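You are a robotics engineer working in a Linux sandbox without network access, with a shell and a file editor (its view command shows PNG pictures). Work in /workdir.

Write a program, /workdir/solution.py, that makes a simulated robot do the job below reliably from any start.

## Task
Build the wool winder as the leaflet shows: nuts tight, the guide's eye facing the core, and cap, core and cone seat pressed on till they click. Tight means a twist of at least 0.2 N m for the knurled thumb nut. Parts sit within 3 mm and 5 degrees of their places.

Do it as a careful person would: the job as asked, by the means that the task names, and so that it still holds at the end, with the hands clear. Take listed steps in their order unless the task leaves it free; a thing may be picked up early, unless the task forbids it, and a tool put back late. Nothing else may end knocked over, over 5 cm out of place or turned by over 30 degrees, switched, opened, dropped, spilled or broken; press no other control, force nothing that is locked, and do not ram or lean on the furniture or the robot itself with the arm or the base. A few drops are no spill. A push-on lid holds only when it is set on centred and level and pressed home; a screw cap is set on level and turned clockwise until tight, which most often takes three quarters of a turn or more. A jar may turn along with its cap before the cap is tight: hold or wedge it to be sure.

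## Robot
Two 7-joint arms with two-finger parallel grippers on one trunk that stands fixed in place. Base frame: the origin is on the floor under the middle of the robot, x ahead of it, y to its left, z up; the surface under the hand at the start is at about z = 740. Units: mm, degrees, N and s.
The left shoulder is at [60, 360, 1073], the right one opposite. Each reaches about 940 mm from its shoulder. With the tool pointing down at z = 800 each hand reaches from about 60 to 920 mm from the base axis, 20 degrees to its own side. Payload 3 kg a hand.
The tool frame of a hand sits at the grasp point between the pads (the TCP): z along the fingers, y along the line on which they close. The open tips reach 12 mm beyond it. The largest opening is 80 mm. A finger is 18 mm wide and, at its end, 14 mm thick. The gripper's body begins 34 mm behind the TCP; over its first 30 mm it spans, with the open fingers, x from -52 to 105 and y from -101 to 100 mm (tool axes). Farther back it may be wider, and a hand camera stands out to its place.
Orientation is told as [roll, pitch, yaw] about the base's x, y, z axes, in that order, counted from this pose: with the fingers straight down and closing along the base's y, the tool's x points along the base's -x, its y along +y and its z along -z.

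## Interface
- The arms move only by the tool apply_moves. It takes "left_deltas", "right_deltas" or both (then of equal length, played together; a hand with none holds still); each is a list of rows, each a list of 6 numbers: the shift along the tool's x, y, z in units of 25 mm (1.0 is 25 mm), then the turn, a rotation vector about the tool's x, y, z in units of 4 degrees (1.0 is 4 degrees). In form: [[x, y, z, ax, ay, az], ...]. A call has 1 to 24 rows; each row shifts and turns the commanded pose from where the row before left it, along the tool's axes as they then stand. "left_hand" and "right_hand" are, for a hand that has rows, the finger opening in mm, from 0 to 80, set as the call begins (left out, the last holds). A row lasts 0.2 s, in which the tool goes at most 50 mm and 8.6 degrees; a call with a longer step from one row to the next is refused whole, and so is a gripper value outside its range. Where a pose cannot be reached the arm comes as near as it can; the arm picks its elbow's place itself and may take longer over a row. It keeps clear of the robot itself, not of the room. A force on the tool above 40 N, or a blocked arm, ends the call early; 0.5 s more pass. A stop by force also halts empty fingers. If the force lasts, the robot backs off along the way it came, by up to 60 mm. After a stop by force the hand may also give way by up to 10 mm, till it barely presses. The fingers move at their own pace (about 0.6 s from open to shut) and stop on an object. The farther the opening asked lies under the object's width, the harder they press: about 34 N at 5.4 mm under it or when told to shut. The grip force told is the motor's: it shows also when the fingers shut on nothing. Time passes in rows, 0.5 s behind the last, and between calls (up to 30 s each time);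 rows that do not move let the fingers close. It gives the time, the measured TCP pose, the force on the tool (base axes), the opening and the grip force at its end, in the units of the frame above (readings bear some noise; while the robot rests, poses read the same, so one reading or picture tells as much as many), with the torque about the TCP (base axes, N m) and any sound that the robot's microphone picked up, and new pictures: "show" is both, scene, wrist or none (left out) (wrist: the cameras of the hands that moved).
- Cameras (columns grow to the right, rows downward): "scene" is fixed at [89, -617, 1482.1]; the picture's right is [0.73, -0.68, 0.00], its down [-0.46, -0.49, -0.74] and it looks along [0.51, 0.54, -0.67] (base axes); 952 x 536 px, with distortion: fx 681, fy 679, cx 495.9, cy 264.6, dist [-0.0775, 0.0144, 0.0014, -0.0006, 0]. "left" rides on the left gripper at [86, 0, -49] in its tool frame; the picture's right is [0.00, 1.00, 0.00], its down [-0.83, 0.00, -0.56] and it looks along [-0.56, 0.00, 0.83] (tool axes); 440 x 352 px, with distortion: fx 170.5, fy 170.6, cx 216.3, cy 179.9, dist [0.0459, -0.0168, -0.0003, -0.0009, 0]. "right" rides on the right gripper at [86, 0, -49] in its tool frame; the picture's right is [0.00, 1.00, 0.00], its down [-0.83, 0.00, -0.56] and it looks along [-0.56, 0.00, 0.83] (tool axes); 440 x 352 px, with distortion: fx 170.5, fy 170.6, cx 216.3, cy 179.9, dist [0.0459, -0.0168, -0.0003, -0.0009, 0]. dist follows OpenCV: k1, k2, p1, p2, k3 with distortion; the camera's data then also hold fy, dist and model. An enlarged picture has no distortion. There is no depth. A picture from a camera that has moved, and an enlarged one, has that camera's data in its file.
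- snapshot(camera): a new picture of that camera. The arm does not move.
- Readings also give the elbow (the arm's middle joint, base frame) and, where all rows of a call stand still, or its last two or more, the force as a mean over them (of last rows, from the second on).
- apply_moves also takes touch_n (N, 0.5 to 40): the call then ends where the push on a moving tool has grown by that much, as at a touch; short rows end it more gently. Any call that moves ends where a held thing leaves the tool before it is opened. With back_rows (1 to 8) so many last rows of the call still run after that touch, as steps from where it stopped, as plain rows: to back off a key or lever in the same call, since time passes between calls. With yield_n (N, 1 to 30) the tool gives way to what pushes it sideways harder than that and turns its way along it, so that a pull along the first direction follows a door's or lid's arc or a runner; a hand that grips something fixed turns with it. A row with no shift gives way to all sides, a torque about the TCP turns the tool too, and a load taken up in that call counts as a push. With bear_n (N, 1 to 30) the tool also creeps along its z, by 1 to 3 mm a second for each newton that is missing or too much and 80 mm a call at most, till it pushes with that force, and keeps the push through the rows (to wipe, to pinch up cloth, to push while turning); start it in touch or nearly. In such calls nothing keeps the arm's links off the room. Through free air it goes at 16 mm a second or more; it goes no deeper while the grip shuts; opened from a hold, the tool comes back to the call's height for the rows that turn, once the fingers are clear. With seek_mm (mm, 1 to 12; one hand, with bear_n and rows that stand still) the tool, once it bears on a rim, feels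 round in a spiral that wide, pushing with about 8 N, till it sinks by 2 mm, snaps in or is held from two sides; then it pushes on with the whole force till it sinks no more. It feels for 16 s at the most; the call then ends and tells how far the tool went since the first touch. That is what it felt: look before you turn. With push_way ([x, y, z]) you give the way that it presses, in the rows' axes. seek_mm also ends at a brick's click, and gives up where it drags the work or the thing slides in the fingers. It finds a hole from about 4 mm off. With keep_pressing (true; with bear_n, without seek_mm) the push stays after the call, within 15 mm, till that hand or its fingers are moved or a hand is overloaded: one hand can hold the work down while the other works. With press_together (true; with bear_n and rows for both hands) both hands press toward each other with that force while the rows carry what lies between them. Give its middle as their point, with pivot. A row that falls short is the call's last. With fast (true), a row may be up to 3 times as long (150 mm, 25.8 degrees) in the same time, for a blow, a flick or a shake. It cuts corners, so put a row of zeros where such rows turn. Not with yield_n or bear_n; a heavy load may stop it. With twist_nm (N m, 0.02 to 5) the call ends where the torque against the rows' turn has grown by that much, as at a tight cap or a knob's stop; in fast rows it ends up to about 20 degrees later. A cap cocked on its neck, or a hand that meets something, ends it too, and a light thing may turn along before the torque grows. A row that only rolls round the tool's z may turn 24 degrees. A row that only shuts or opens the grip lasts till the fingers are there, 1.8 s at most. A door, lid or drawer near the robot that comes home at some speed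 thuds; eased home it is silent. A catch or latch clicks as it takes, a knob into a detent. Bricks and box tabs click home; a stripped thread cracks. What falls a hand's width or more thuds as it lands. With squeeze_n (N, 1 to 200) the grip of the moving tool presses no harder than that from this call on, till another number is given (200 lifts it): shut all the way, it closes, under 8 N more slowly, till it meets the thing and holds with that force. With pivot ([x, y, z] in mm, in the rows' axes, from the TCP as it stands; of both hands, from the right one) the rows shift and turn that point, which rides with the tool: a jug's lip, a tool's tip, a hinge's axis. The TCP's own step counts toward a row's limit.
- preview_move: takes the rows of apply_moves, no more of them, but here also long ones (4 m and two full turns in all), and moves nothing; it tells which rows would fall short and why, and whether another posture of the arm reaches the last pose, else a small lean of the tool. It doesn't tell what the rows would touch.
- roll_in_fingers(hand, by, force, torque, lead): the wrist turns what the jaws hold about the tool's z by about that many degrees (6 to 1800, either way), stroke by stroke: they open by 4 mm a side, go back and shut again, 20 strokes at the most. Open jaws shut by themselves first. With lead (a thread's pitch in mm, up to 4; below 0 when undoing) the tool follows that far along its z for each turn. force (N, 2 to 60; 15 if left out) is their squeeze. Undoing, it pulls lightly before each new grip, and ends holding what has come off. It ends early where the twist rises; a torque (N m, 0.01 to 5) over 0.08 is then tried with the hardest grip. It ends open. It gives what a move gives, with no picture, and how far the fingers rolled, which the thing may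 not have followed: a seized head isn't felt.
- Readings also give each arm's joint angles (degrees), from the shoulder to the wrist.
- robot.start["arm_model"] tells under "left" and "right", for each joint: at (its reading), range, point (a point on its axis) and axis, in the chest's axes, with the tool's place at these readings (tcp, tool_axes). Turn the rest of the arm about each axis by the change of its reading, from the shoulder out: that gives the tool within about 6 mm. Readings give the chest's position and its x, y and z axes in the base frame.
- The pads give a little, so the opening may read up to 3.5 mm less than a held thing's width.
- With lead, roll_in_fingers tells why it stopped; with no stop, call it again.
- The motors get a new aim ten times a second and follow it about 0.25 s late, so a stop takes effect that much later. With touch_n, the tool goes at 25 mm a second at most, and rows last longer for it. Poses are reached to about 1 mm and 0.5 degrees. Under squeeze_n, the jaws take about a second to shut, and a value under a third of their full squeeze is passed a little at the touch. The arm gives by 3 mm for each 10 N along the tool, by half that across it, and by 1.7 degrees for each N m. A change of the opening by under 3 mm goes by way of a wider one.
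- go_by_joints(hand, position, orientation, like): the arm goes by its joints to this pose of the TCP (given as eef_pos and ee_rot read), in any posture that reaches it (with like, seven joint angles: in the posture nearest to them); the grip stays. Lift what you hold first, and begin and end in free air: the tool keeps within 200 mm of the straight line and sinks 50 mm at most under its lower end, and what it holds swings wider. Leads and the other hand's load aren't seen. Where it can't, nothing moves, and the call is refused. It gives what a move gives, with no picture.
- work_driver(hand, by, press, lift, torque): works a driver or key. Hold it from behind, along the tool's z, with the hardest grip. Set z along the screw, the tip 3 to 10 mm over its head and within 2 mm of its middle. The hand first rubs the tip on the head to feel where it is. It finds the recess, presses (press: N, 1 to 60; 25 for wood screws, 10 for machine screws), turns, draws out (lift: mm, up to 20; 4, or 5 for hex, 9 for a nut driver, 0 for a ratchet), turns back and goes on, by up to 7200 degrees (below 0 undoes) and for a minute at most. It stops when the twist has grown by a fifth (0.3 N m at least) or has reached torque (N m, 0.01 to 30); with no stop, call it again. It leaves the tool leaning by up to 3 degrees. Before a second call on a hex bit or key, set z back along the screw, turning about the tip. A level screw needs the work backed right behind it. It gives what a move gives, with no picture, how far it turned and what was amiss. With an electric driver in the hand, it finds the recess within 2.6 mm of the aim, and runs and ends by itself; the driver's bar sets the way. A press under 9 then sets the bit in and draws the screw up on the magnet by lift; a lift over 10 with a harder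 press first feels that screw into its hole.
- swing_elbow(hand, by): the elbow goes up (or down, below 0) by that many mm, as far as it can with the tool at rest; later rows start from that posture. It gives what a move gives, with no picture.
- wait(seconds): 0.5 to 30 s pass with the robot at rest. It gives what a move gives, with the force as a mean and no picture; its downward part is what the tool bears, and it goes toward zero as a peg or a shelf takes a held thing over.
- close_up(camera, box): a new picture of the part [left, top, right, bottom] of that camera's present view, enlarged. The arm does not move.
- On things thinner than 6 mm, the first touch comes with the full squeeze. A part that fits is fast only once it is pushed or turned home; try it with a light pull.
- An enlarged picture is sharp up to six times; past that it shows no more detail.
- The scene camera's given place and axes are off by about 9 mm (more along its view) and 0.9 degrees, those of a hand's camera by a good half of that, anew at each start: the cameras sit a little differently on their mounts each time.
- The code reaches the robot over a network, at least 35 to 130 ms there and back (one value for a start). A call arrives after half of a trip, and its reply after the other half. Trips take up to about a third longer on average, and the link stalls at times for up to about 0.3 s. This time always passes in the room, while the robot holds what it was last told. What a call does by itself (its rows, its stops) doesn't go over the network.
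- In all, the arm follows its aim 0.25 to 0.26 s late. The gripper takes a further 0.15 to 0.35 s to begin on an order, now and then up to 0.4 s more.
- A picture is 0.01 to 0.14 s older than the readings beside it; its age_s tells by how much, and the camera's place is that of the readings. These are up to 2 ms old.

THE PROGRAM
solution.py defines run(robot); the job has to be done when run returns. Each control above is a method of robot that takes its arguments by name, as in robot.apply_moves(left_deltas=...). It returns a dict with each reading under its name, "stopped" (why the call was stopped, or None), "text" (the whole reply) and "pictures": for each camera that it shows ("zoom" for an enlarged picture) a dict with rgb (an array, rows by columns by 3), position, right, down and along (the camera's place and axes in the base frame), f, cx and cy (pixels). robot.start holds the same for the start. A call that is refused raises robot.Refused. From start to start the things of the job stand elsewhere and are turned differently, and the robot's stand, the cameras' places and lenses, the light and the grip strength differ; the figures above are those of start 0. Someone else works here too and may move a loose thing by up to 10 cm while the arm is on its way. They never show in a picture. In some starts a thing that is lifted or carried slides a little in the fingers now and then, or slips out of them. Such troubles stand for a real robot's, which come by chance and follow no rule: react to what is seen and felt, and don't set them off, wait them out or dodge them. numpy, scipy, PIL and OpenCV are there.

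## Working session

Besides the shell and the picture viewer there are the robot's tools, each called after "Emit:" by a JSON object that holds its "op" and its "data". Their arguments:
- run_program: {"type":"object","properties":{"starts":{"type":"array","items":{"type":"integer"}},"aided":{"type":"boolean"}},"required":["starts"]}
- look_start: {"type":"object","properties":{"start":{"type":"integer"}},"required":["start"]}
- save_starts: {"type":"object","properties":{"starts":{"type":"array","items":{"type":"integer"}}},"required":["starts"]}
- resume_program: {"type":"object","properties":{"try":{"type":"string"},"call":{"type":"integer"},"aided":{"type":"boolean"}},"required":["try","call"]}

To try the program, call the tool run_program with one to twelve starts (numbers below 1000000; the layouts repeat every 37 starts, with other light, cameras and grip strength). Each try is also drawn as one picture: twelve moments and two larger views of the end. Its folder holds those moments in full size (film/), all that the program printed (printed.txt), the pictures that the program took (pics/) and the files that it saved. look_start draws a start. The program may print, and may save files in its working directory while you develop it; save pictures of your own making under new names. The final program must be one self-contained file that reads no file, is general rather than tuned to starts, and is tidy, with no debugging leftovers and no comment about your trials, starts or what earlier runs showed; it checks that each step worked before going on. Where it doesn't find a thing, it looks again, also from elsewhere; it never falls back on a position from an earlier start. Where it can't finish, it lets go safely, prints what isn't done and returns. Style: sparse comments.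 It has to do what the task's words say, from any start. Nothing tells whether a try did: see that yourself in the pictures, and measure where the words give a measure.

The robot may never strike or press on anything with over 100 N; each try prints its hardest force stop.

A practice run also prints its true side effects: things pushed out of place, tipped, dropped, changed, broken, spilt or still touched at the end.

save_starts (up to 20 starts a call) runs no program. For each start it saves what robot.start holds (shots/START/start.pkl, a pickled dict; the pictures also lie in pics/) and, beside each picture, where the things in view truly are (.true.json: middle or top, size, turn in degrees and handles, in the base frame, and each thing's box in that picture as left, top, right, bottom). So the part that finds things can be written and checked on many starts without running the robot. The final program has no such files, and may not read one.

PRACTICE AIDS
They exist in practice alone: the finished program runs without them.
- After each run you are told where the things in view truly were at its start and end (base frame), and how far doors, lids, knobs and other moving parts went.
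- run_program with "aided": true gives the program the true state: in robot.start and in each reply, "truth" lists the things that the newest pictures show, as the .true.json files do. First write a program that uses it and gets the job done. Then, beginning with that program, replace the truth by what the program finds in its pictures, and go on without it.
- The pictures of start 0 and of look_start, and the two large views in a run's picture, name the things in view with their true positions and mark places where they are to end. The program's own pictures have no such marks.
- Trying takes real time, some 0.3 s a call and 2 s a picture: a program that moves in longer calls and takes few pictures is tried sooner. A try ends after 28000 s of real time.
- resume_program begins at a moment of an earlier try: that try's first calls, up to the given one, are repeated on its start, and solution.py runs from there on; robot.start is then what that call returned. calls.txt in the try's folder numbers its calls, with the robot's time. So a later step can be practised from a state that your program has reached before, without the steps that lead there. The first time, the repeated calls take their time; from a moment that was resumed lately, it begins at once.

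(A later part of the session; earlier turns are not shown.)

```bash
cd /workdir/dev && wc -l m_*.py && cat m_geo.py m_arm.py
```

```text
   208 m_arm.py
   225 m_geo.py
   658 m_job.py
   200 m_models.py
   278 m_vision.py
   498 m_world.py
  2067 total
import contextlib
import copy
import functools
import itertools
from collections import namedtuple

import cv2
import numpy as np
from scipy import ndimage
from scipy.spatial import ConvexHull
from scipy.spatial.transform import Rotation

UP = np.array([0.0, 0.0, 1.0])
TOOL_DOWN = np.diag([-1.0, 1.0, -1.0])


# ---------------------------------------------------------------- geometry

def norm(v):
    return float(np.sqrt(np.dot(v, v)))


def unit(v):
    v = np.asarray(v, float)
    return v / np.sqrt((v * v).sum(-1, keepdims=True) + 1e-18)


def turn(vector):
    """Rotation matrix of a rotation vector in degrees."""
    return cv2.Rodrigues(np.radians(np.asarray(vector, float)))[0]


def turn_of(R):
    return np.degrees(Rotation.from_matrix(R).as_rotvec())


def rot_z(angle):
    return turn([0, 0, angle])


def wrap(angle, period=360.0):
    return (angle + period / 2) % period - period / 2


def heading(v):
    return float(np.degrees(np.arctan2(v[1], v[0])))


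def angle_between(a, b):
    return float(np.degrees(np.arccos(np.clip(unit(a) @ unit(b), -1, 1))))


def swing(a, b):
    """The least rotation that takes direction a to direction b."""
    axis = np.cross(a, b)
    if norm(axis) < 1e-9:
        axis = np.cross(a, [0.6, 0.8, 0.1])
    return turn(unit(axis) * angle_between(a, b))


class Pose:
    def __init__(self, p=(0, 0, 0), R=None):
        self.p = np.array(p, float)
        self.R = np.eye(3) if R is None else np.array(R, float)

    def __matmul__(self, other):
        return Pose(self(other.p), self.R @ other.R)

    def __call__(self, points):
        return np.asarray(points, float) @ self.R.T + self.p

    @property
    def inv(self):
        return Pose(-self.R.T @ self.p, self.R.T)

    @property
    def axis(self):
        return self.R[:, 2]

    @property
    def yaw(self):
        return heading(self.R[:, 0])

    def shifted(self, d):
        return Pose(self.p + d, self.R)

    def raised(self, dz):
        return self.shifted(UP * dz)

    def turned(self, vector, about=None):
        about = self.p if about is None else about
        Q = turn(vector)
        return Pose(about + Q @ (self.p - about), Q @ self.R)


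def polygon(radius, sides, at=(0, 0), phase=0.0):
    a = np.radians(phase) + np.arange(sides) * 2 * np.pi / sides
    return np.c_[at[0] + radius * np.cos(a), at[1] + radius * np.sin(a)]


def rectangle(x0, x1, y0, y1):
    return np.array([[x0, y0], [x1, y0], [x1, y1], [x0, y1]], float)


def at_height(xy, z):
    return np.c_[xy, np.full(len(xy), float(z))]


def patch(a, b, c, d, step):
    across = np.linspace(0, 1, int(max(norm(b - a), norm(d - c)) / step) + 2)[:, None]
    along = np.linspace(0, 1, int(max(norm(c - a), norm(d - b)) / step) + 2)[:, None, None]
    return ((a + across * (b - a)) * (1 - along) + (c + across * (d - c)) * along).reshape(-1, 3)


def thinned(points, cell):
    return points[np.unique(np.round(points / cell) @ [1, 1e4, 1e8], return_index=True)[1]]


class Shape:
    """A body of convex pieces, with the edges that a camera sees on it."""

    def __init__(self):
        self.points, self.tangents, self.cones, self.pieces = [], [], [], []

    def line(self, a, b, n=6):
        a, b = np.array(a, float), np.array(b, float)
        self.points.append(a + np.outer((np.arange(n) + 0.5) / n, b - a))
        self.tangents.append(np.tile(unit(b - a), (n, 1)))
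        return self

    def outline(self, xy, z, n=6):
        corners = at_height(xy, z)
        for a, b in zip(corners, np.roll(corners, -1, 0)):
            self.line(a, b, n)
        return self

    def ring(self, r, z, at=(0, 0), n=36):
        self.points.append(at_height(polygon(r, n, at), z))
        self.tangents.append(at_height(polygon(1, n, phase=90), 0))
        return self

    def solid(self, xy, z0, z1):
        self.pieces.append(np.r_[at_height(xy, z0), at_height(xy, z1)])
        return self

    def prism(self, xy, z0, z1, n=6, foot=True):
        self.outline(xy, z1, n)
        if foot:
            self.outline(xy, z0, n)
        for x, y in xy:
            self.line((x, y, z0), (x, y, z1), max(2, n // 2))
        return self.solid(xy, z0, z1)

    def cone(self, r0, z0, r1, z1, at=(0, 0), n=8):
        self.cones += [(r0, z0, r1, z1, *at, (k // 2 + 0.5) / n) for k in range(2 * n)]
        self.pieces.append(np.r_[at_height(polygon(r0, 20, at), z0), at_height(polygon(r1, 20, at), z1)])
        return self

    def drum(self, r, z0, z1, at=(0, 0), n=36, foot=True):
        if foot:
            self.ring(r, z0, at, n)
        return self.ring(r, z1, at, n).cone(r, z0, r, z1, at, max(3, n // 5))

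    def fixed_edges(self):
        return np.vstack(self.points), np.vstack(self.tangents)

    def edges(self, eye):
        """Points on the edges and on the outlines seen from the eye, and their tangents."""
        if not self.cones:
            return self.fixed_edges
        r0, z0, r1, z1, x, y, share = np.array(self.cones).T
        reach = r0 + (r1 - r0) * (eye[2] - z0) / (z1 - z0)
        spread = np.arccos(np.clip(reach / np.maximum(np.hypot(eye[0] - x, eye[1] - y), 1e-6), -1, 1))
        a = np.arctan2(eye[1] - y, eye[0] - x) + spread * np.resize([1, -1], len(x))
        low = np.stack([x + r0 * np.cos(a), y + r0 * np.sin(a), z0], 1)
        along = np.stack([(r1 - r0) * np.cos(a), (r1 - r0) * np.sin(a), z1 - z0], 1)
        tangents = unit(along) * (np.sin(spread) > 1e-3)[:, None]
        return np.r_[self.fixed_edges[0], low + share[:, None] * along], np.r_[self.fixed_edges[1], tangents]

    def faces(self):
        """The planes of all pieces, and where each piece's planes begin."""
        planes = [np.unique(ConvexHull(piece).equations.round(3), axis=0) for piece in self.pieces]
        return np.vstack(planes).astype(np.float32), np.cumsum([0] + [len(p) for p in planes])

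    def balls(self):
        centres = np.array([piece.mean(0) for piece in self.pieces])
        return centres, np.array([np.linalg.norm(p - c, axis=1).max() for p, c in zip(self.pieces, centres)])

    def corners(self):
        return np.vstack(self.pieces)

    def hides(self, points, eye, slack=0.25):
        hidden = np.zeros(len(points), bool)
        if not len(points) or not self.pieces:
            return hidden
        (planes, starts), (centres, radii) = self.faces, self.balls
        sight = points - eye
        toward = unit(sight) @ (centres - eye).T
        crossed = (toward ** 2 > ((centres - eye) ** 2).sum(1) - radii ** 2).any(0)
        far = planes[:, :3] @ eye + planes[:, 3] + slack
        scaled, sight = (planes[:, :3] / -far[:, None]).astype(np.float32), sight.T.astype(np.float32)
        for i in np.flatnonzero(crossed):
            w, front = scaled[starts[i]:starts[i + 1]] @ sight, far[starts[i]:starts[i + 1]] > 0
            hidden |= w[front].min(0, initial=1e9) > w[~front].max(0, initial=1)
        return hidden

    def distance(self, points):
        """A lower bound of each point's distance from the body."""
        planes, starts = self.faces
        d = planes[:, :3] @ points.T.astype(np.float32) + planes[:, 3:]
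        return np.min([d[a:b].max(0) for a, b in zip(starts, starts[1:])], 0)

    def cloud(self, step):
        """Points on the surface, about a step apart."""
        points = []
        for piece in self.pieces:
            low, high = np.split(piece, 2)
            for a, b, c, d in zip(low, np.roll(low, -1, 0), high, np.roll(high, -1, 0)):
                for face in ((a, b, c, d), (a, b, low.mean(0), low.mean(0)), (c, d, high.mean(0), high.mean(0))):
                    points.append(patch(*face, step))
        return thinned(np.vstack(points), 0.6 * step)


# ---------------------------------------------------------------- the arms

LENS = Pose([86, 0, -49], np.array([[0, 1, 0], [-0.829, 0, -0.559], [-0.559, 0, 0.829]]).T)
STRETCH = 711.0
ROLLS = (-197.0, 107.0)


class Trouble(Exception):
    """A step did not work; it may be tried again."""


class Slipped(Trouble):
    pass


class Blocked(Trouble):
    pass


def note(*words):
    pass


@functools.lru_cache(None)
def fingers(opening):
    shape, h = Shape(), opening / 2
    for side in (1, -1):
        tip = rectangle(-9, 9, side * h, side * (h + 14.5))
        knuckle = rectangle(-10.5, 10.5, side * (h + 9), side * (h + 27.5))
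        shape.solid(tip, -8, 12).solid(knuckle, -34, -22)
        shape.pieces.append(np.r_[at_height(knuckle, -22), at_height(tip, -8)])
    return shape


PALM = (Shape().solid(rectangle(-23, 23, -101, 101), -70, -34).solid(rectangle(-32, 32, -101, 101), -100, -55)
        .solid(rectangle(-56, -23, -17, 17), -90, -50).solid(rectangle(68, 116, -23, 23), -97, -44)
        .solid(rectangle(23, 68, -20, 20), -100, -62))
WRIST = Shape().solid(polygon(52, 12), -170, -100).solid(polygon(75, 12), -280, -170)
HAND_CLOUD = np.r_[PALM.cloud(8), WRIST.cloud(25)]
HAND_CLOUD = HAND_CLOUD[np.maximum(PALM.distance(HAND_CLOUD), -HAND_CLOUD[:, 2] - 101) > -1]
FINGER_CLOUD = fingers(0).cloud(4.5)
FINGER_CLOUD = FINGER_CLOUD[np.abs(FINGER_CLOUD[:, 1]) > 3]


def hand_cloud(opening):
    return np.r_[FINGER_CLOUD + np.sign(FINGER_CLOUD) * [0, opening / 2, 0], HAND_CLOUD]


def pointing_down(p, yaw=0.0, pitch=0.0):
    return Pose(p, rot_z(yaw) @ turn([0, pitch, 0]) @ TOOL_DOWN)


def backed(tool, by):
    return tool.shifted(-tool.axis * by)


def stacked(poses):
    return np.array([pose.p for pose in poses]), np.array([pose.R for pose in poses])


class Arm:
    def __init__(self, robot, side):
        self.robot, self.side, self.sign = robot, side, 1 if side == 'left' else -1
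        self.shoulder = np.array([60.0, 360.0 * self.sign, 1073.0])
        self.park = pointing_down([430, 480 * self.sign, 1030])
        self.camera, self.optics = Camera(), robot.start['pictures'][side]
        self.load = self.grip = self.base = None
        self.clicks = 0
        self.read(robot.start)
        self.aim, self.held_width = self.pose, 0.0

    def read(self, reply):
        def reading(name):
            return reply[f'{self.side}_{name}']

        R = Rotation.from_euler('xyz', reading('ee_rot'), degrees=True).as_matrix() @ TOOL_DOWN
        self.pose, self.joints = Pose(reading('eef_pos'), R), list(reading('joint angles'))
        self.force, self.torque = np.array(reading('contact_force')), np.array(reading('wrist_torque'))
        self.width, self.text, self.stopped = reading('gripper_width'), reply['text'], reply['stopped']
        self.clicks += any(line.startswith('heard') and ('snap' in line or 'click' in line) for line in self.text.split('\n'))
        if self.load:
            self.load.pose = self.pose @ self.grip

    def posture(self, p, R):
        """How far the arm is stretched and its last joint is turned with the tool at these poses."""
        z = R[..., 2]
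        back = self.shoulder - (p - 207 * z)
        along = (back * z).sum(-1)
        stretch = np.hypot(np.linalg.norm(back - along[..., None] * z, axis=-1) - 88, along)
        back = back + 150 * UP
        roll = self.sign * np.degrees(np.arctan2((back * R[..., 1]).sum(-1), (back * R[..., 0]).sum(-1)))
        return stretch, wrap(roll + 45) - 45

    def strain(self, p, R, give=0.0):
        """Zero for easy poses, more near the arm's limits, infinite beyond them."""
        stretch, roll = self.posture(p, R)
        room = np.minimum(roll - ROLLS[0], ROLLS[1] - roll) - 20 * np.hypot(R[..., 0, 2], R[..., 1, 2])
        cost = np.maximum(stretch - 685, 0) / 12 + np.maximum(30 - room, 0) / 15
        return np.where((stretch < STRETCH) & (stretch > 230) & (room > -give), cost, np.inf)

    def effort(self, goal):
        """Roughly the seconds that it takes to get to a pose."""
        rolls = self.posture(*stacked([self.aim, goal]))[1]
        return max(norm(goal.p - self.aim.p) / 240, abs(rolls[1] - rolls[0]) / 42) / 3

    def glide(self, a, b):
        """Poses from a to b, rolling the way that the last joint allows."""
        lean = turn_of(swing(a.axis, b.axis))
        spin = Pose(R=(turn(lean) @ a.R).T @ b.R).yaw
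        options = []
        for angle in (spin, spin - np.copysign(360, spin)):
            count = int(max(norm(b.p - a.p) / 8, np.hypot(angle, norm(lean)) / 2.5)) + 2
            poses = [Pose(a.p + t * (b.p - a.p), turn(t * lean) @ a.R @ rot_z(t * angle))
                     for t in np.linspace(0, 1, count)]
            options.append((np.abs(np.diff(self.posture(*stacked(poses))[1])).max() > 90, abs(angle), poses))
        return min(options, key=lambda option: option[:2])[2]

    def rows(self, path, mm, degrees):
        """Rows along a path, none longer than given; a pose given twice is a stop at a corner."""
        rows, last, spent = [], self.aim, 0.0

        def step_to(pose):
            nonlocal last, spent
            rows.append(np.r_[last.inv(pose.p) / 25, turn_of(last.R.T @ pose.R) / 4].tolist())
            last, spent = pose, 0.0

        for a, b in zip([self.aim] + path, path):
            vector = turn_of(a.R.T @ b.R)
            length, done = max(norm(b.p - a.p) / mm, norm(vector) / degrees), 0.0
            while spent + length - done > 1:
                done += 1 - spent
                step_to(Pose(a.p + (b.p - a.p) * done / length, a.R @ turn(vector * done / length)))
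            spent += length - done
            if a is b and spent:
                step_to(b)
                step_to(b)
        step_to(path[-1])
        return rows

    def play(self, rows, opening=None, **options):
        """Plays rows; tells whether they ran to their end."""
        if opening is not None:
            options[f'{self.side}_hand'] = float(np.clip(opening, 0, 80))
        for i in range(0, len(rows), 24):
            self.read(self.robot.apply_moves(**{f'{self.side}_deltas': rows[i:i + 24]}, **options))
            for row in np.array(rows[i:i + 24]):
                self.aim = self.aim @ Pose(row[:3] * 25, turn(row[3:] * 4))
            cut_short = bool(self.stopped) or 'out of reach' in self.text
            if 'on the row' in self.text:
                self.aim = Pose(self.pose.p, self.aim.R if not np.any(np.array(rows)[:, 3:]) else self.pose.R)
            elif cut_short or 'bear_n' in options or 'yield_n' in options:
                self.aim = self.pose
            if self.load and self.width < max(self.held_width - 5, 2):
                raise Slipped(f'the {self.load.kind.name} left the fingers')
            if cut_short:
                return False
        return True

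    def go(self, path, opening=None, mm=48.0, degrees=8.3, **options):
        path = path if isinstance(path, list) else [path]
        return self.play(self.rows(path, mm, degrees), opening, **options)

    def pause(self, rows=1, opening=None, **options):
        return self.play([[0.0] * 6] * rows, opening, **options)

    def roll(self, angle, step=24.0, **options):
        count = int(abs(angle) / step) + 1
        return self.play([[0.0] * 5 + [float(angle) / count / 4]] * count, **options)

    def rebase(self):
        """Counts the next move from where the tool is, so that it makes up for the error so far."""
        self.aim = self.pose

    @property
    def wound(self):
        return abs(self.joints[0]) > 110 or max(abs(self.joints[2]), abs(self.joints[4])) > 70

    def unwind(self):
        """Goes by the joints to the parking place, with the elbow straight up."""
        like = [18.0 * self.sign, -25.0, 0.0, 148.0, 0.0, 57.0, 18.0 * self.sign]
        self.read(self.robot.go_by_joints(hand=self.side, position=self.park.p.tolist(), orientation=[0.0] * 3, like=like))
        self.rebase()

    def would_reach(self, *goals):
        path = [pose for a, b in zip((self.aim,) + goals, goals) for pose in self.glide(a, b)]
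        stops = [self.aim] + path[len(path) % 20 or 1::len(path) // 20 + 1] + path[-1:]
        rows = [np.r_[a.inv(b.p) / 25, turn_of(a.R.T @ b.R) / 4].tolist() for a, b in zip(stops, stops[1:])]
        return 'would fall short' not in self.robot.preview_move(**{f'{self.side}_deltas': rows})['text']

    def picture(self, box):
        reply = self.robot.close_up(camera=self.side, box=[int(x) for x in box])
        return View(reply['pictures']['zoom'], self.camera, (fingers(round(self.width)), self.pose))

    def look(self, points, margin=8.0):
        """An enlarged picture that holds these points."""
        q = (self.pose @ LENS @ Pose(self.camera.mount[:3], turn(self.camera.mount[3:6]))).inv(points)
        depth = np.maximum(q[:, 2:], 20)
        flat = q[:, :2] / depth
        r2 = np.minimum((flat ** 2).sum(1, keepdims=True), 2)
        f, (k1, k2) = self.optics['f'], self.optics['dist'][:2]
        pixels = f * flat * (1 + k1 * r2 + k2 * r2 ** 2) + [self.optics['cx'], self.optics['cy']]
        size = np.array(self.optics['rgb'].shape[1::-1])
        low, high = (np.clip(x, 0, size) for x in (pixels.min(0), pixels.max(0)))
        extent = size * np.clip(((high - low + 2 * f * margin / depth.mean()) / size).max(), 1 / 5.5, 1)
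        corner = np.clip((low + high - extent) / 2, 0, size - extent)
        return self.picture(np.r_[corner, corner + extent])
```

```bash
cd /workdir/dev && cat m_world.py
```

```text
# ---------------------------------------------------------------- the table

class Thing:
    def __init__(self, kind, pose):
        self.kind, self.pose, self.seat, self.taken_from = kind, pose, None, None
        self.scores, self.blob, self.views = {kind: 0.0}, None, []

    @property
    def centre(self):
        return self.pose(self.kind.middle)

    @property
    def corners(self):
        return self.pose(self.kind.corners)

    def accounts_for(self, other):
        inner = other.pose(0.7 * (other.kind.cloud[::7] - other.kind.middle) + other.kind.middle)
        return (self.kind.shape.distance(self.pose.inv(inner)).min() < 0
                or other.kind.colours[0] in self.kind.colours + self.kind.trim
                and other.blob.view.silhouette(self.kind.shape, self.pose)[other.blob.mask].mean() > 0.6)


class Grid:
    CORNER, EXTENT = np.array([100.0, -950.0]), np.array([1200.0, 1900.0])

    def __init__(self, cell):
        self.cell, self.size = cell, (self.EXTENT / cell).astype(int)

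    def cells(self, points):
        index = np.clip(((points[..., :2] - self.CORNER) / self.cell + 0.5).astype(int), 0, self.size - 1)
        return index[..., 0], index[..., 1]

    def spots(self, index):
        return self.CORNER + np.asarray(index) * self.cell


class Terrain(Grid):
    """The height of whatever stands on each spot of the table, widened a little and a lot."""

    def __init__(self, things):
        super().__init__(1.5)
        heights = np.full(self.size, TABLE, np.float32)
        for thing in things:
            points = thing.pose(thing.kind.cloud)
            np.maximum.at(heights, self.cells(points), points[:, 2].astype(np.float32))
        self.near = cv2.dilate(heights, disc_of(2))
        self.wide = cv2.dilate(self.near, disc_of(8))

    def gap(self, points, wide=False):
        return (points[..., 2] - (self.wide if wide else self.near)[self.cells(points)]).min(-1)


class Plan(Grid):
    """Pictures laid together on a level plane."""

    def __init__(self, views, height, mask_of):
        super().__init__(3.5)
        points = at_height(self.spots(np.indices(self.size).reshape(2, -1).T), TABLE + height)
        total, count = np.zeros((2, *self.size), np.float32)
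        for view in views:
            pixels = view.project(points).reshape(*self.size, 2).astype(np.float32)
            shown = ~view.silhouette(*view.hand)
            total += cv2.remap((mask_of(view) & shown).astype(np.float32), pixels, None, cv2.INTER_LINEAR)
            count += cv2.remap(shown.astype(np.float32), pixels, None, cv2.INTER_LINEAR)
        self.share = total / np.maximum(count, 0.01)

    def outline(self):
        solid = cv2.morphologyEx((self.share > 0.4).astype(np.uint8), cv2.MORPH_OPEN, disc_of(3))
        contour = max(cv2.findContours(solid, cv2.RETR_EXTERNAL, cv2.CHAIN_APPROX_SIMPLE)[0], key=cv2.contourArea)
        return self.spots(cv2.convexHull(contour)[:, 0, ::-1])

    def match(self, inner, outer, yaws):
        """The pose on the table at which one rectangle is filled best, and a wider one around it least."""
        half, best = int(np.linalg.norm(outer, axis=1).max() / self.cell) + 1, []
        spots = (np.indices((2 * half + 1,) * 2).transpose(1, 2, 0) - half) * self.cell
        for yaw in yaws:
            local = spots @ rot_z(yaw)[:2, :2]
            body, rim = (((local > box[0]) & (local < box[2])).all(-1) for box in (inner, outer))
            rim &= ~body
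            score = cv2.filter2D(self.share, -1, body / body.sum() - rim / rim.sum())
            best.append((score.max(), yaw, self.spots(np.unravel_index(score.argmax(), score.shape))))
        score, yaw, spot = max(best, key=lambda entry: entry[0])
        return Pose([*spot, TABLE], rot_z(yaw)) if score > 0.45 else None


def find_plate(views, kind, outline, top, mask_of, lift=0.0):
    """The two poses, end for end, of a flat oblong thing."""
    middle = np.r_[outline.mean(0), -lift]
    inner = outline - middle[:2]
    pose = Plan(views, top + lift, mask_of).match(inner, inner + 12 * np.sign(inner), range(0, 180, 5))
    if pose is None:
        raise Trouble(f'the {kind.name} is not in sight')
    return [pose @ Pose(R=rot_z(a)) @ Pose(-middle) for a in (0, 180)]


def best_views(views, kind, pose, count=4):
    corners, middle = pose(kind.corners[::3]), pose(kind.middle)
    merits = [(view.shows(corners) and view.sees(corners), view.scale(middle), view) for view in views]
    return [view for share, scale, view in sorted(merits, key=lambda m: -m[0] ** 3 * m[1]) if share > 0.3][:count]


def settle(views, kind, pose, radius=8.0, reaches=(3, 1.6, 0.9, 0.6)):
    """Fits a thing that rests on a level surface; gives how well it fits, and the pose."""
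    views = best_views(views, kind, pose)
    if not views:
        return 0.0, pose
    upright = angle_between(pose.axis, UP) < 3
    if upright and kind.round:
        poses = spins(kind, pose, 2.0)
    else:
        poses = [pose.turned(UP * a, pose(kind.middle)) for a in np.arange(-4, 5) * 50 / max(kind.radius, 25)]
    lean = 0.01 if upright else 2.0
    pose = refine(views, kind, snap(views[0], kind, poses, radius), (3, 3, 0.15, lean, lean, 3), reaches=reaches)
    return support(views, kind, pose), pose


def meeting_point(views, pixels):
    """The point nearest to the rays through these pixels."""
    across = [np.eye(3) - np.outer(d, d) for d in (unit(view.rays(at)) for view, at in zip(views, pixels))]
    return np.linalg.solve(sum(across), sum(A @ view.pose.p for A, view in zip(across, views)))


def orientations(kind):
    count = 160 if kind.round else 90
    z = 1 - (2 * np.arange(count) + 1) / count
    a = np.arange(count) * np.pi * (3 - np.sqrt(5))
    axes = np.r_[[UP], np.c_[np.sqrt(1 - z * z) * np.cos(a), np.sqrt(1 - z * z) * np.sin(a), z], [-UP]]
    turns = [0] if kind.round else range(0, kind.period, 24)
    return [swing(UP, axis) @ rot_z(t) for axis in axes if axis[2] > -0.1 or not kind.flips for t in turns]


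def fit_freely(blobs, kind):
    """Fits a thing that may lie in any way to its patches in pictures from different sides."""
    eyes, views = [blob.view for blob in blobs], list(dict.fromkeys(blob.view for blob in blobs))
    centre = meeting_point(eyes, [blob.centre for blob in blobs])

    def sunk(pose):
        return max(TABLE - 1.5 - pose(kind.corners)[:, 2].min(), 0)

    def tried(R):
        pose = Pose(centre - R @ kind.middle, R)
        shown = [blob.shown(kind, pose) for blob in blobs]
        if all(mask.any() for mask in shown):
            pose = pose.shifted(centre - meeting_point(eyes, [centre_of(mask) for mask in shown]))
        return np.mean([blob.overlap(kind, pose) for blob in blobs]) - sunk(pose) / 100, pose

    def best(turns, count):
        return [pose for _, pose in sorted(map(tried, turns), key=lambda entry: -entry[0])[:count]]

    starts = best(orientations(kind), 6) + best([rot_z(a) @ R for R in kind.rests for a in range(0, 360, 12)
                                                 if not (a and kind.round and abs(R[2, 2]) > 0.99)], 4)
    starts += best([R for R in kind.rests if kind.round and abs(R[2, 2]) > 0.99], 2)
    fits = []
    for pose in starts:
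        pose = snap(views[0], kind, spins(kind, pose, 3.0) if kind.round else [pose], 4.0, views[0].pose.R.T[:2])
        pose = refine(views, kind, pose, (4, 4, 4, 10, 10, 10), reaches=(4, 3, 2, 1.4, 0.9, 0.6))
        fit = support(views, kind, pose) - sunk(pose) / 10
        fits.append((fit + 0.7 * np.mean([blob.overlap(kind, pose) for blob in blobs]), fit, pose))
    return max(fits, key=lambda entry: entry[0])[1:]


class World:
    """The two arms and what they have seen."""

    def __init__(self, robot):
        self.robot, self.arms = robot, [Arm(robot, 'left'), Arm(robot, 'right')]
        self.things, self.base, self.table, self.rack, self.surveyed = [], None, None, None, False

    def other(self, arm):
        return self.arms[arm is self.arms[0]]

    def parts(self, kind=None):
        return [thing for thing in self.things if thing.kind in ([kind] if kind else PARTS)]

    def terrain(self, *without):
        held = [arm.load for arm in self.arms]
        return Terrain([thing for thing in self.things if thing not in held and thing not in without])

    # moving

    def route(self, arm, goal, opening):
        """A path over and around the things on the table; a load is kept low."""
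        terrain, cloud = self.terrain(), hand_cloud(max(opening, arm.width))
        if arm.load:
            cloud = np.r_[cloud, arm.grip(arm.load.kind.cloud)]
        line, R = stacked(arm.glide(arm.aim, goal))
        span = (line[-1] - line[0]) * [1, 1, 0]
        t, near = np.linspace(0, 1, len(line)), norm(span) < 25 and len(line) < 12
        clouds, options = (cloud if near else thinned(cloud, 11)) @ R.transpose(0, 2, 1), []
        for bow, skew in [(0, 1)] + list(itertools.product((-0.4, -0.2, 0.2, 0.4), (0.6, 1, 1.7))) * (norm(span) > 70):
            p = line + np.outer(np.sin(np.pi * t ** skew) * bow, np.cross(span, UP))
            z = p[:, 2] - terrain.gap(clouds + p[:, None], not near) + (3 if near else 14 if arm.load else 22)
            if not arm.load or near:
                z = np.maximum(z, np.maximum(p[:, 2], TABLE + 110 * (norm(span) > 70)))
            z = np.r_[line[0, 2], ndimage.maximum_filter1d(z, 1 if near else 7), line[-1, 2]]
            p[:, 2] = np.minimum(np.maximum.accumulate(z), np.maximum.accumulate(z[::-1])[::-1])[1:-1]
            length = np.linalg.norm(np.diff(p, axis=0), axis=1).sum()
            beyond = np.isinf(arm.strain(p, R)).sum() + (p[:, 0] < 260).sum()
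            options.append((length * (1 + (p[:, 2].mean() - TABLE) / 60) + 300 * abs(bow) + 2000 * beyond, p))
        p = min(options, key=lambda option: option[0])[1]
        if p[:, 2].max() > TABLE + 480:
            raise Trouble('there is no clear way')
        path = [Pose(*pose) for pose in zip(p, R)]
        return path[:1] * int(p[0, 2] > line[0, 2] + 4) + path + path[-1:] * int(p[-1, 2] > line[-1, 2] + 4) + [goal]

    def travel(self, arm, goal, opening=None, alone=True):
        if alone:
            self.park(self.other(arm))
        path = self.route(arm, goal, arm.width if opening is None else opening)
        if not arm.go(path, opening, mm=32 if arm.load else 48):
            raise Blocked(f'the {arm.side} arm did not get through')

    def park(self, arm):
        if norm(arm.pose.p - arm.park.p) > 40:
            self.travel(arm, arm.park, alone=False)
            if arm.wound and not arm.load:
                note('unwind', arm.side, arm.joints)
                arm.unwind()

    def vantage(self, arms, centre, distance, seen_from=(), pitches=(0, 20, -18), facing=None, thing=None):
        """An arm and a pose for it whose camera sees a point, from a new side."""
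        terrain, cloud, options = self.terrain(), thinned(hand_cloud(80), 11), []
        for arm, yaw, pitch, far in itertools.product(arms, range(0, 360, 20), pitches, (1, 1.35, 1.8)):
            R = pointing_down(centre, yaw, pitch).R
            sight = R @ LENS.axis
            tool = Pose(centre - sight * distance * far - R @ LENS.p, R)
            cost = arm.strain(tool.p, R) + 4 * (far - 1) + 0.3 * (pitch != pitches[0]) + arm.effort(tool)
            if np.isfinite(cost) and terrain.gap(tool(cloud), True) > 10:
                cost += sum(max(55 - angle_between(sight, centre - view.pose.p), 0) / 5 for view in seen_from)
                cost += 0 if facing is None else abs(wrap(yaw - facing)) / 12
                if thing:
                    cost += 6 * (1 - self.openness(thing, tool(LENS.p)))
                else:
                    cost += 4 * (terrain.gap(centre - np.outer(np.arange(40, distance, 3), sight)) < 0)
                options.append((cost, arm, tool))
        if not options:
            raise Trouble('no camera can get there')
        return min(options, key=lambda option: option[0])[1:]

    def visit(self, centre, distance, radius, arms=None, **options):
        arm, tool = self.vantage(arms or [arm for arm in self.arms if not arm.load], centre, distance, **options)
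        self.travel(arm, tool, 80)
        return arm.look(centre[None], radius)

    # looking

    def blockers(self, thing, eye, without=()):
        """The shapes and poses of the things that may hide a thing from an eye."""
        others = [other for other in self.things if other.kind.colours and other is not thing and other not in without]
        centres, radii = np.array([other.centre for other in others]), [other.kind.radius for other in others]
        ray = thing.centre + np.outer(np.linspace(0, 1, 25), eye - thing.centre)
        near = np.linalg.norm(ray[:, None] - centres, axis=2).min(0) - radii < thing.kind.radius
        return [(other.kind.shape, other.pose) for other in itertools.compress(others, near)]

    def shade(self, views, thing, without=()):
        for view in views:
            view.blockers = [view.hand] + self.blockers(thing, view.pose.p, without)
        return views

    def openness(self, thing, eye):
        """The share of a thing's edges that no other thing hides from an eye."""
        points = thing.pose(thing.kind.shape.edges(thing.pose.inv(eye))[0][::4])
        hidden = [shape.hides(pose.inv(points), pose.inv(eye)) for shape, pose in self.blockers(thing, eye)]
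        return 1 - np.any(hidden, 0).mean()

    def overview(self, attempt):
        """Pictures of the whole table, from other places at each attempt."""
        views, shift = [], ((0, 0), (70, -70), (-50, 60), (130, 20), (0, -140))[attempt % 5]
        for arm in self.arms:
            pictures = []
            for x, z, pitch, lefts in ((500, 1130, 24, (10, 218)), (600, 1080, 0, (20, 200))):
                tool = pointing_down([0, 0, 0], 0, pitch)
                tool = tool.shifted([x + shift[0], (290 + shift[1]) * arm.sign, z] - tool(LENS.p))
                self.travel(arm, tool, 80, alone=False)
                pictures += [arm.picture((left, 60, left + 220, 236)) for left in lefts]
            if arm.base is None:
                arm.camera.balance(pictures)
            self.park(arm)
            views += pictures
        return views

    def calibrate(self, arm, views, base):
        """Fits the place of the hand's camera, and the base's, to pictures of the base from several sides."""
        outline = base(at_height(BASE_OUTLINE, PLATE))
        views = [view for view in views if view.camera is arm.camera]
        for u, yaw in ((20, 60), (60, -20), (120, -100), (50, -170)):
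            centre = base([90 + arm.sign * (u - 90), -20, PLATE])
            views.append(self.visit(centre, 235, 135, [arm], pitches=(8, 0, 20), facing=arm.sign * yaw))
        used = [view for view in views if view.shows(np.r_[outline, [base.p]]) > 0.3]

        def fit(views, shape, reaches, x=None):
            def place(x):
                arm.camera.mount = x[:7]
                for view in views:
                    view.update()
                return base.turned(x[10:]).shifted(x[7:10])

            x = adjust(views, shape, place, (8, 8, 8, 1, 1, 1, 0.3, 20, 20, 0.2, 0.02, 0.02, 3), reaches, x)
            return x, place(x)

        bare = [view.showing(view.mask('table')) for view in used]
        x, _ = fit(bare, Shape().outline(BASE_OUTLINE, PLATE / 2, 60), (24, 16, 10, 6, 4))
        _, arm.base = fit(used, BASE.shape, (5, 3.5, 2.5, 1.6, 1.1, 0.8, 0.6), x)
        for view in views:
            view.update()
        if support(used, BASE, arm.base) < 0.45:
            raise Trouble(f'the {arm.side} camera does not make out the base')
        return views

    def find_base(self, views):
        ends = find_plate(views, BASE, BASE_OUTLINE, PLATE, lambda view: view.mask('blue'))
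        blue, label = Plan(views, PLATE, lambda view: view.mask('blue')), patch(*at_height(LABEL, 0)[[0, 1, 3, 2]], 3)
        self.base = Thing(BASE, min(ends, key=lambda pose: blue.share[blue.cells(pose(label))].mean()))

    def find_leaflet(self, views):
        self.table = Plan(views, 0, lambda view: view.mask('table')).outline()
        leaflet = Plan(views, 0, lambda view: ~view.mask('table')).match(
            rectangle(-210, 210, 0, 25), rectangle(-235, 235, -18, 10), np.arange(-111, -68, 3))
        if leaflet is None:
            raise Trouble('the leaflet is not in sight')
        self.things = [self.base, Thing(LEAFLET, leaflet), Thing(WALL, leaflet)]

    def find_holders(self, views):
        """The cover on its stand and the guide in its rack."""
        ends = find_plate(views, RACK, rectangle(-30, 30, -20, 147), 7, lambda view: view.mask('wood', 'yellow'))
        self.rack = Thing(RACK, max((settle(views, RACK, pose) for pose in ends), key=lambda fit: fit[0])[1])
        guides = [self.rack.pose @ Pose([0, 0, 8], rot_z(a)) for a in (0, 90)]
        guide = Thing(GUIDE, max(guides, key=lambda pose: support(views, GUIDE, pose)))
        ends = find_plate(views, COVER, rectangle(-70.3, 166.4, -26, 26), 6,
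                          lambda view: view.mask('plain') & ~self.covered(view)[0], lift=14.0)
        cover = max((settle(views, COVER, pose) for pose in ends), key=lambda fit: fit[0])[1]
        self.things += [self.rack, guide, Thing(STAND, cover.raised(-14)), Thing(COVER, cover)]

    def covered(self, view, *without):
        """The pixels that known things account for, and those off the table."""
        known = view.silhouette(*view.hand)
        for thing in self.things:
            kind = thing.kind
            if kind.colours and thing not in without and view.shows(thing.corners, -150):
                grow = disc_of(1 + min(view.scale(thing.centre), 8) * (6 if kind is LEAFLET else 1.5))
                parts = [(FITTINGS, ['plain'])] * (kind is BASE) + [(kind.shape, kind.colours + kind.trim)]
                for shape, colours in parts:
                    grown = cv2.dilate(view.silhouette(shape, thing.pose).view(np.uint8), grow)
                    known |= grown.view(bool) & view.mask(*colours)
        top = np.zeros((240, 380), np.uint8)
        grid = Grid(5.0)
        cv2.fillConvexPoly(top, np.array(grid.cells(self.table)).T[:, ::-1].astype(np.int32), 1)
        spots = view.on_level(np.indices(view.size[::-1]).transpose(1, 2, 0)[..., ::-1], TABLE)
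        return known, cv2.erode(top, disc_of(1))[grid.cells(spots)] == 0

    def blobs(self, view, kind, known, outside, whole=False):
        mask, tone = view.mask(*kind.colours, *kind.trim * whole) & ~known & ~outside, view.sorted[1]
        mask &= (tone > 0.7 * kind.tone[0]) & (tone < 1.25 * kind.tone[1])
        scale = view.scale(view.on_level(view.size / 2, TABLE))
        solid = cv2.morphologyEx(mask.view(np.uint8), cv2.MORPH_OPEN, disc_of(max(1, 0.6 * scale)))
        solid = cv2.morphologyEx(solid, cv2.MORPH_CLOSE, disc_of(2.5 * scale))
        telling = ~known & ~outside & ~view.mask(*kind.trim * (not whole))
        for contour in cv2.findContours(solid, cv2.RETR_EXTERNAL, cv2.CHAIN_APPROX_SIMPLE)[0]:
            area = cv2.contourArea(contour) / view.scale(view.on_level(contour[:, 0].mean(0), TABLE + 15)) ** 2
            if 0.12 * kind.areas[0] < area < 1.8 * kind.areas[1]:
                yield Blob(view, cv2.drawContours(np.zeros_like(solid), [contour], 0, 1, -1).view(bool), telling)

    def level(self, point, margin=0.0):
        for thing, outline, height in ((self.base, BASE_OUTLINE, PLATE), (self.rack, RACK.corners[:4, :2], 7)):
            q = thing.pose.inv(point)[:2]
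            if ((q > outline[0] - margin) & (q < outline[2] + margin)).all():
                return TABLE + height
        return TABLE

    def lies_plainly(self, thing):
        """Whether a thing's height and lean go without saying."""
        low = thing.corners[:, 2].min() < TABLE + 2 and self.level(thing.centre, thing.kind.radius + 5) == TABLE
        return bool(thing.seat) or abs(thing.pose.axis[2]) > 0.998 and (low and thing.kind.round
                                                                        or thing.kind in (COVER, GUIDE))

    def guesses(self, blob, kind, tumbled):
        """The ways for a part of this kind to make a patch, with how well they cover it."""
        level, options = self.level(blob.view.on_level(blob.centre, TABLE + 20)), []
        for R in kind.rests if tumbled or kind is CRANK else kind.rests[:1]:
            yaws = [0] if kind.round and abs(R[2, 2]) > 0.99 else range(0, 360, 24)
            poses = [blob.place(kind, Pose(R=rot_z(yaw)) @ kind.resting(R, level)) for yaw in yaws]
            options.append(max(((blob.overlap(kind, pose), pose) for pose in poses), key=lambda entry: entry[0]))
        options.sort(key=lambda option: -option[0])
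        return [(overlap, pose, blob, kind) for overlap, pose in options[:3] if overlap > 0.75 * options[0][0]]

    def sightings(self, views, kinds, tumbled, without=()):
        """Parts of these kinds that the views may show, the likeliest first."""
        guesses, found = [], []
        for view in views:
            known, outside = self.covered(view, *without)
            for kind in kinds:
                for blob in self.blobs(view, kind, known, outside):
                    guesses += self.guesses(blob, kind, tumbled)
        tried = []
        for overlap, pose, blob, kind in sorted(guesses, key=lambda guess: -guess[0] * guess[2].view.shows(
                guess[1](guess[3].corners))):
            thing = Thing(kind, pose)
            if overlap < 0.25 or any(other.kind is kind and norm(other.centre - thing.centre) < 7
                                     and angle_between(other.pose.axis, pose.axis) < 25 for other in tried):
                continue
            tried.append(Thing(kind, pose))
            near = best_views(self.shade(views, thing, without), kind, pose)
            if near and (kind is CRANK or overlap > 0.85
                         or support(near[:1], kind, snap(near[0], kind, [pose], 5.0)) > 0.15):
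                fit, thing.pose = settle(near, kind, pose, 6.0, (1.6, 0.9))
                thing.scores[kind] = (fit + blob.overlap(kind, thing.pose) / 2) * blob.fits_tone(kind)
                thing.blob = blob
                found.append(thing)
        return sorted(found, key=lambda thing: -thing.scores[thing.kind] + 0.05 * (thing.pose.axis[2] < 0.9))

    def identify(self, views, tumbled=True, effort=0):
        """Adds the missing parts that the views show; look-alikes keep a score for each kind."""
        for coloured in (True, False):
            kinds = [kind for kind in PARTS if (kind.colours[0] != 'plain') == coloured and self.lacks(kind)]
            new = []
            for thing in self.sightings(views, kinds, tumbled) if kinds else ():
                kind, score = thing.kind, thing.scores[thing.kind]
                clash = [other for other in self.parts()
                         if norm(other.centre - thing.centre) < 130 and other.accounts_for(thing)]
                if not clash and score > (0.3 if coloured else 0.5) - 0.03 * effort and self.lacks(kind):
                    new.append(thing)
                    self.things.append(thing)
                    thing.scores = {**dict.fromkeys(alikes(kind), 0.0), kind: score}
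                for other in clash:
                    if other in new and kind in other.scores:
                        other.scores[kind] = max(other.scores[kind], score)
            for thing in new:
                if thing.kind is CRANK and not self.study(thing):
                    self.things.remove(thing)

    def lacks(self, kind):
        return sum(len(self.parts(other)) - other.count for other in alikes(kind)) < 0

    def survey(self, attempt=0):
        views = self.overview(attempt)
        self.find_base(views)
        self.find_leaflet(views)
        views = [view for arm in self.arms for view in self.calibrate(arm, views, self.base.pose)]
        self.find_leaflet(views)
        self.base.pose = self.arms[0].base
        self.find_holders(views)
        self.identify(views, tumbled=False)
        self.surveyed = True
        return views

    def search(self, kind, near, effort):
        """Looks for a missing part: where it was last, then all over the table."""
        views = []
        for distance in (230, 330) if near is not None and not effort else ():
            views.append(self.visit(np.r_[near[:2], TABLE], distance, 0.62 * distance, seen_from=views,
                                    pitches=(20, 0, -18)))
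            self.identify(views)
            if not self.lacks(kind):
                return
        self.identify(self.overview(effort + 1), effort=effort)

    def examine(self, view, thing):
        """Checks in a close picture what a thing is and where it lies."""
        views, fits = self.shade([view] + thing.views, thing), []
        if thing.views:
            pose = refine(views, thing.kind, thing.pose, (1, 1, 1, 2, 2, 2))
            fits.append((support([view], thing.kind, pose), pose, thing.kind))
        else:
            for kind in alikes(thing.kind) if len(thing.scores) > 1 else [thing.kind]:
                pose = thing.pose.raised((thing.kind.height - kind.height) * min(thing.pose.axis[2], 0))
                fits.append((*settle(views, kind, pose, 10.0), kind))
        fit, pose, kind = max(fits, key=lambda entry: entry[0] / entry[2].clarity)
        note('examine', thing.kind.name, [(k.name, round(float(f), 2)) for f, _, k in fits], pose.p - thing.pose.p)
        if fit < 0.38 * kind.clarity or norm((pose.p - thing.pose.p)[:2]) > 5 and kind.round:
            return False
        thing.kind, thing.pose, thing.scores = kind, pose, {kind: 2.0}
        return True

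    def study(self, thing):
        """Works out from several sides how a thing lies."""
        views, blobs, kind = [], [], thing.kind
        while len({blob.view for blob in blobs}) < 2:
            if len(views) == 4:
                return False
            view = self.visit(thing.centre, 130 + kind.radius, kind.radius + 30, seen_from=views)
            views.append(view)
            for whole in {False, bool(kind.trim)}:
                patches = [(norm(blob.centre - view.project(thing.centre)) / view.scale(thing.centre), blob)
                           for blob in self.blobs(view, kind, *self.covered(view, thing), whole)]
                blobs += [blob for off, blob in sorted(patches, key=lambda entry: entry[0])[:1] if off < kind.radius + 15]
        self.shade(views, thing)
        kinds = alikes(kind) if thing.scores[kind] < 2 else [kind]
        fits = [(*fit_freely(blobs, kind), kind) for kind in kinds]
        fit, pose, kind = max(fits, key=lambda entry: entry[0] / entry[2].clarity)
        note('study', [(k.name, round(float(f), 2)) for f, _, k in fits], pose(kind.middle), pose.axis)
        if fit < 0.4 * kind.clarity:
            return False
        if not kind.period:
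            pose = pose @ Pose(R=rot_z(heading(pose.R[2])))
        thing.kind, thing.pose, thing.scores, thing.views = kind, pose, {kind: 2.0}, views
        return True
```

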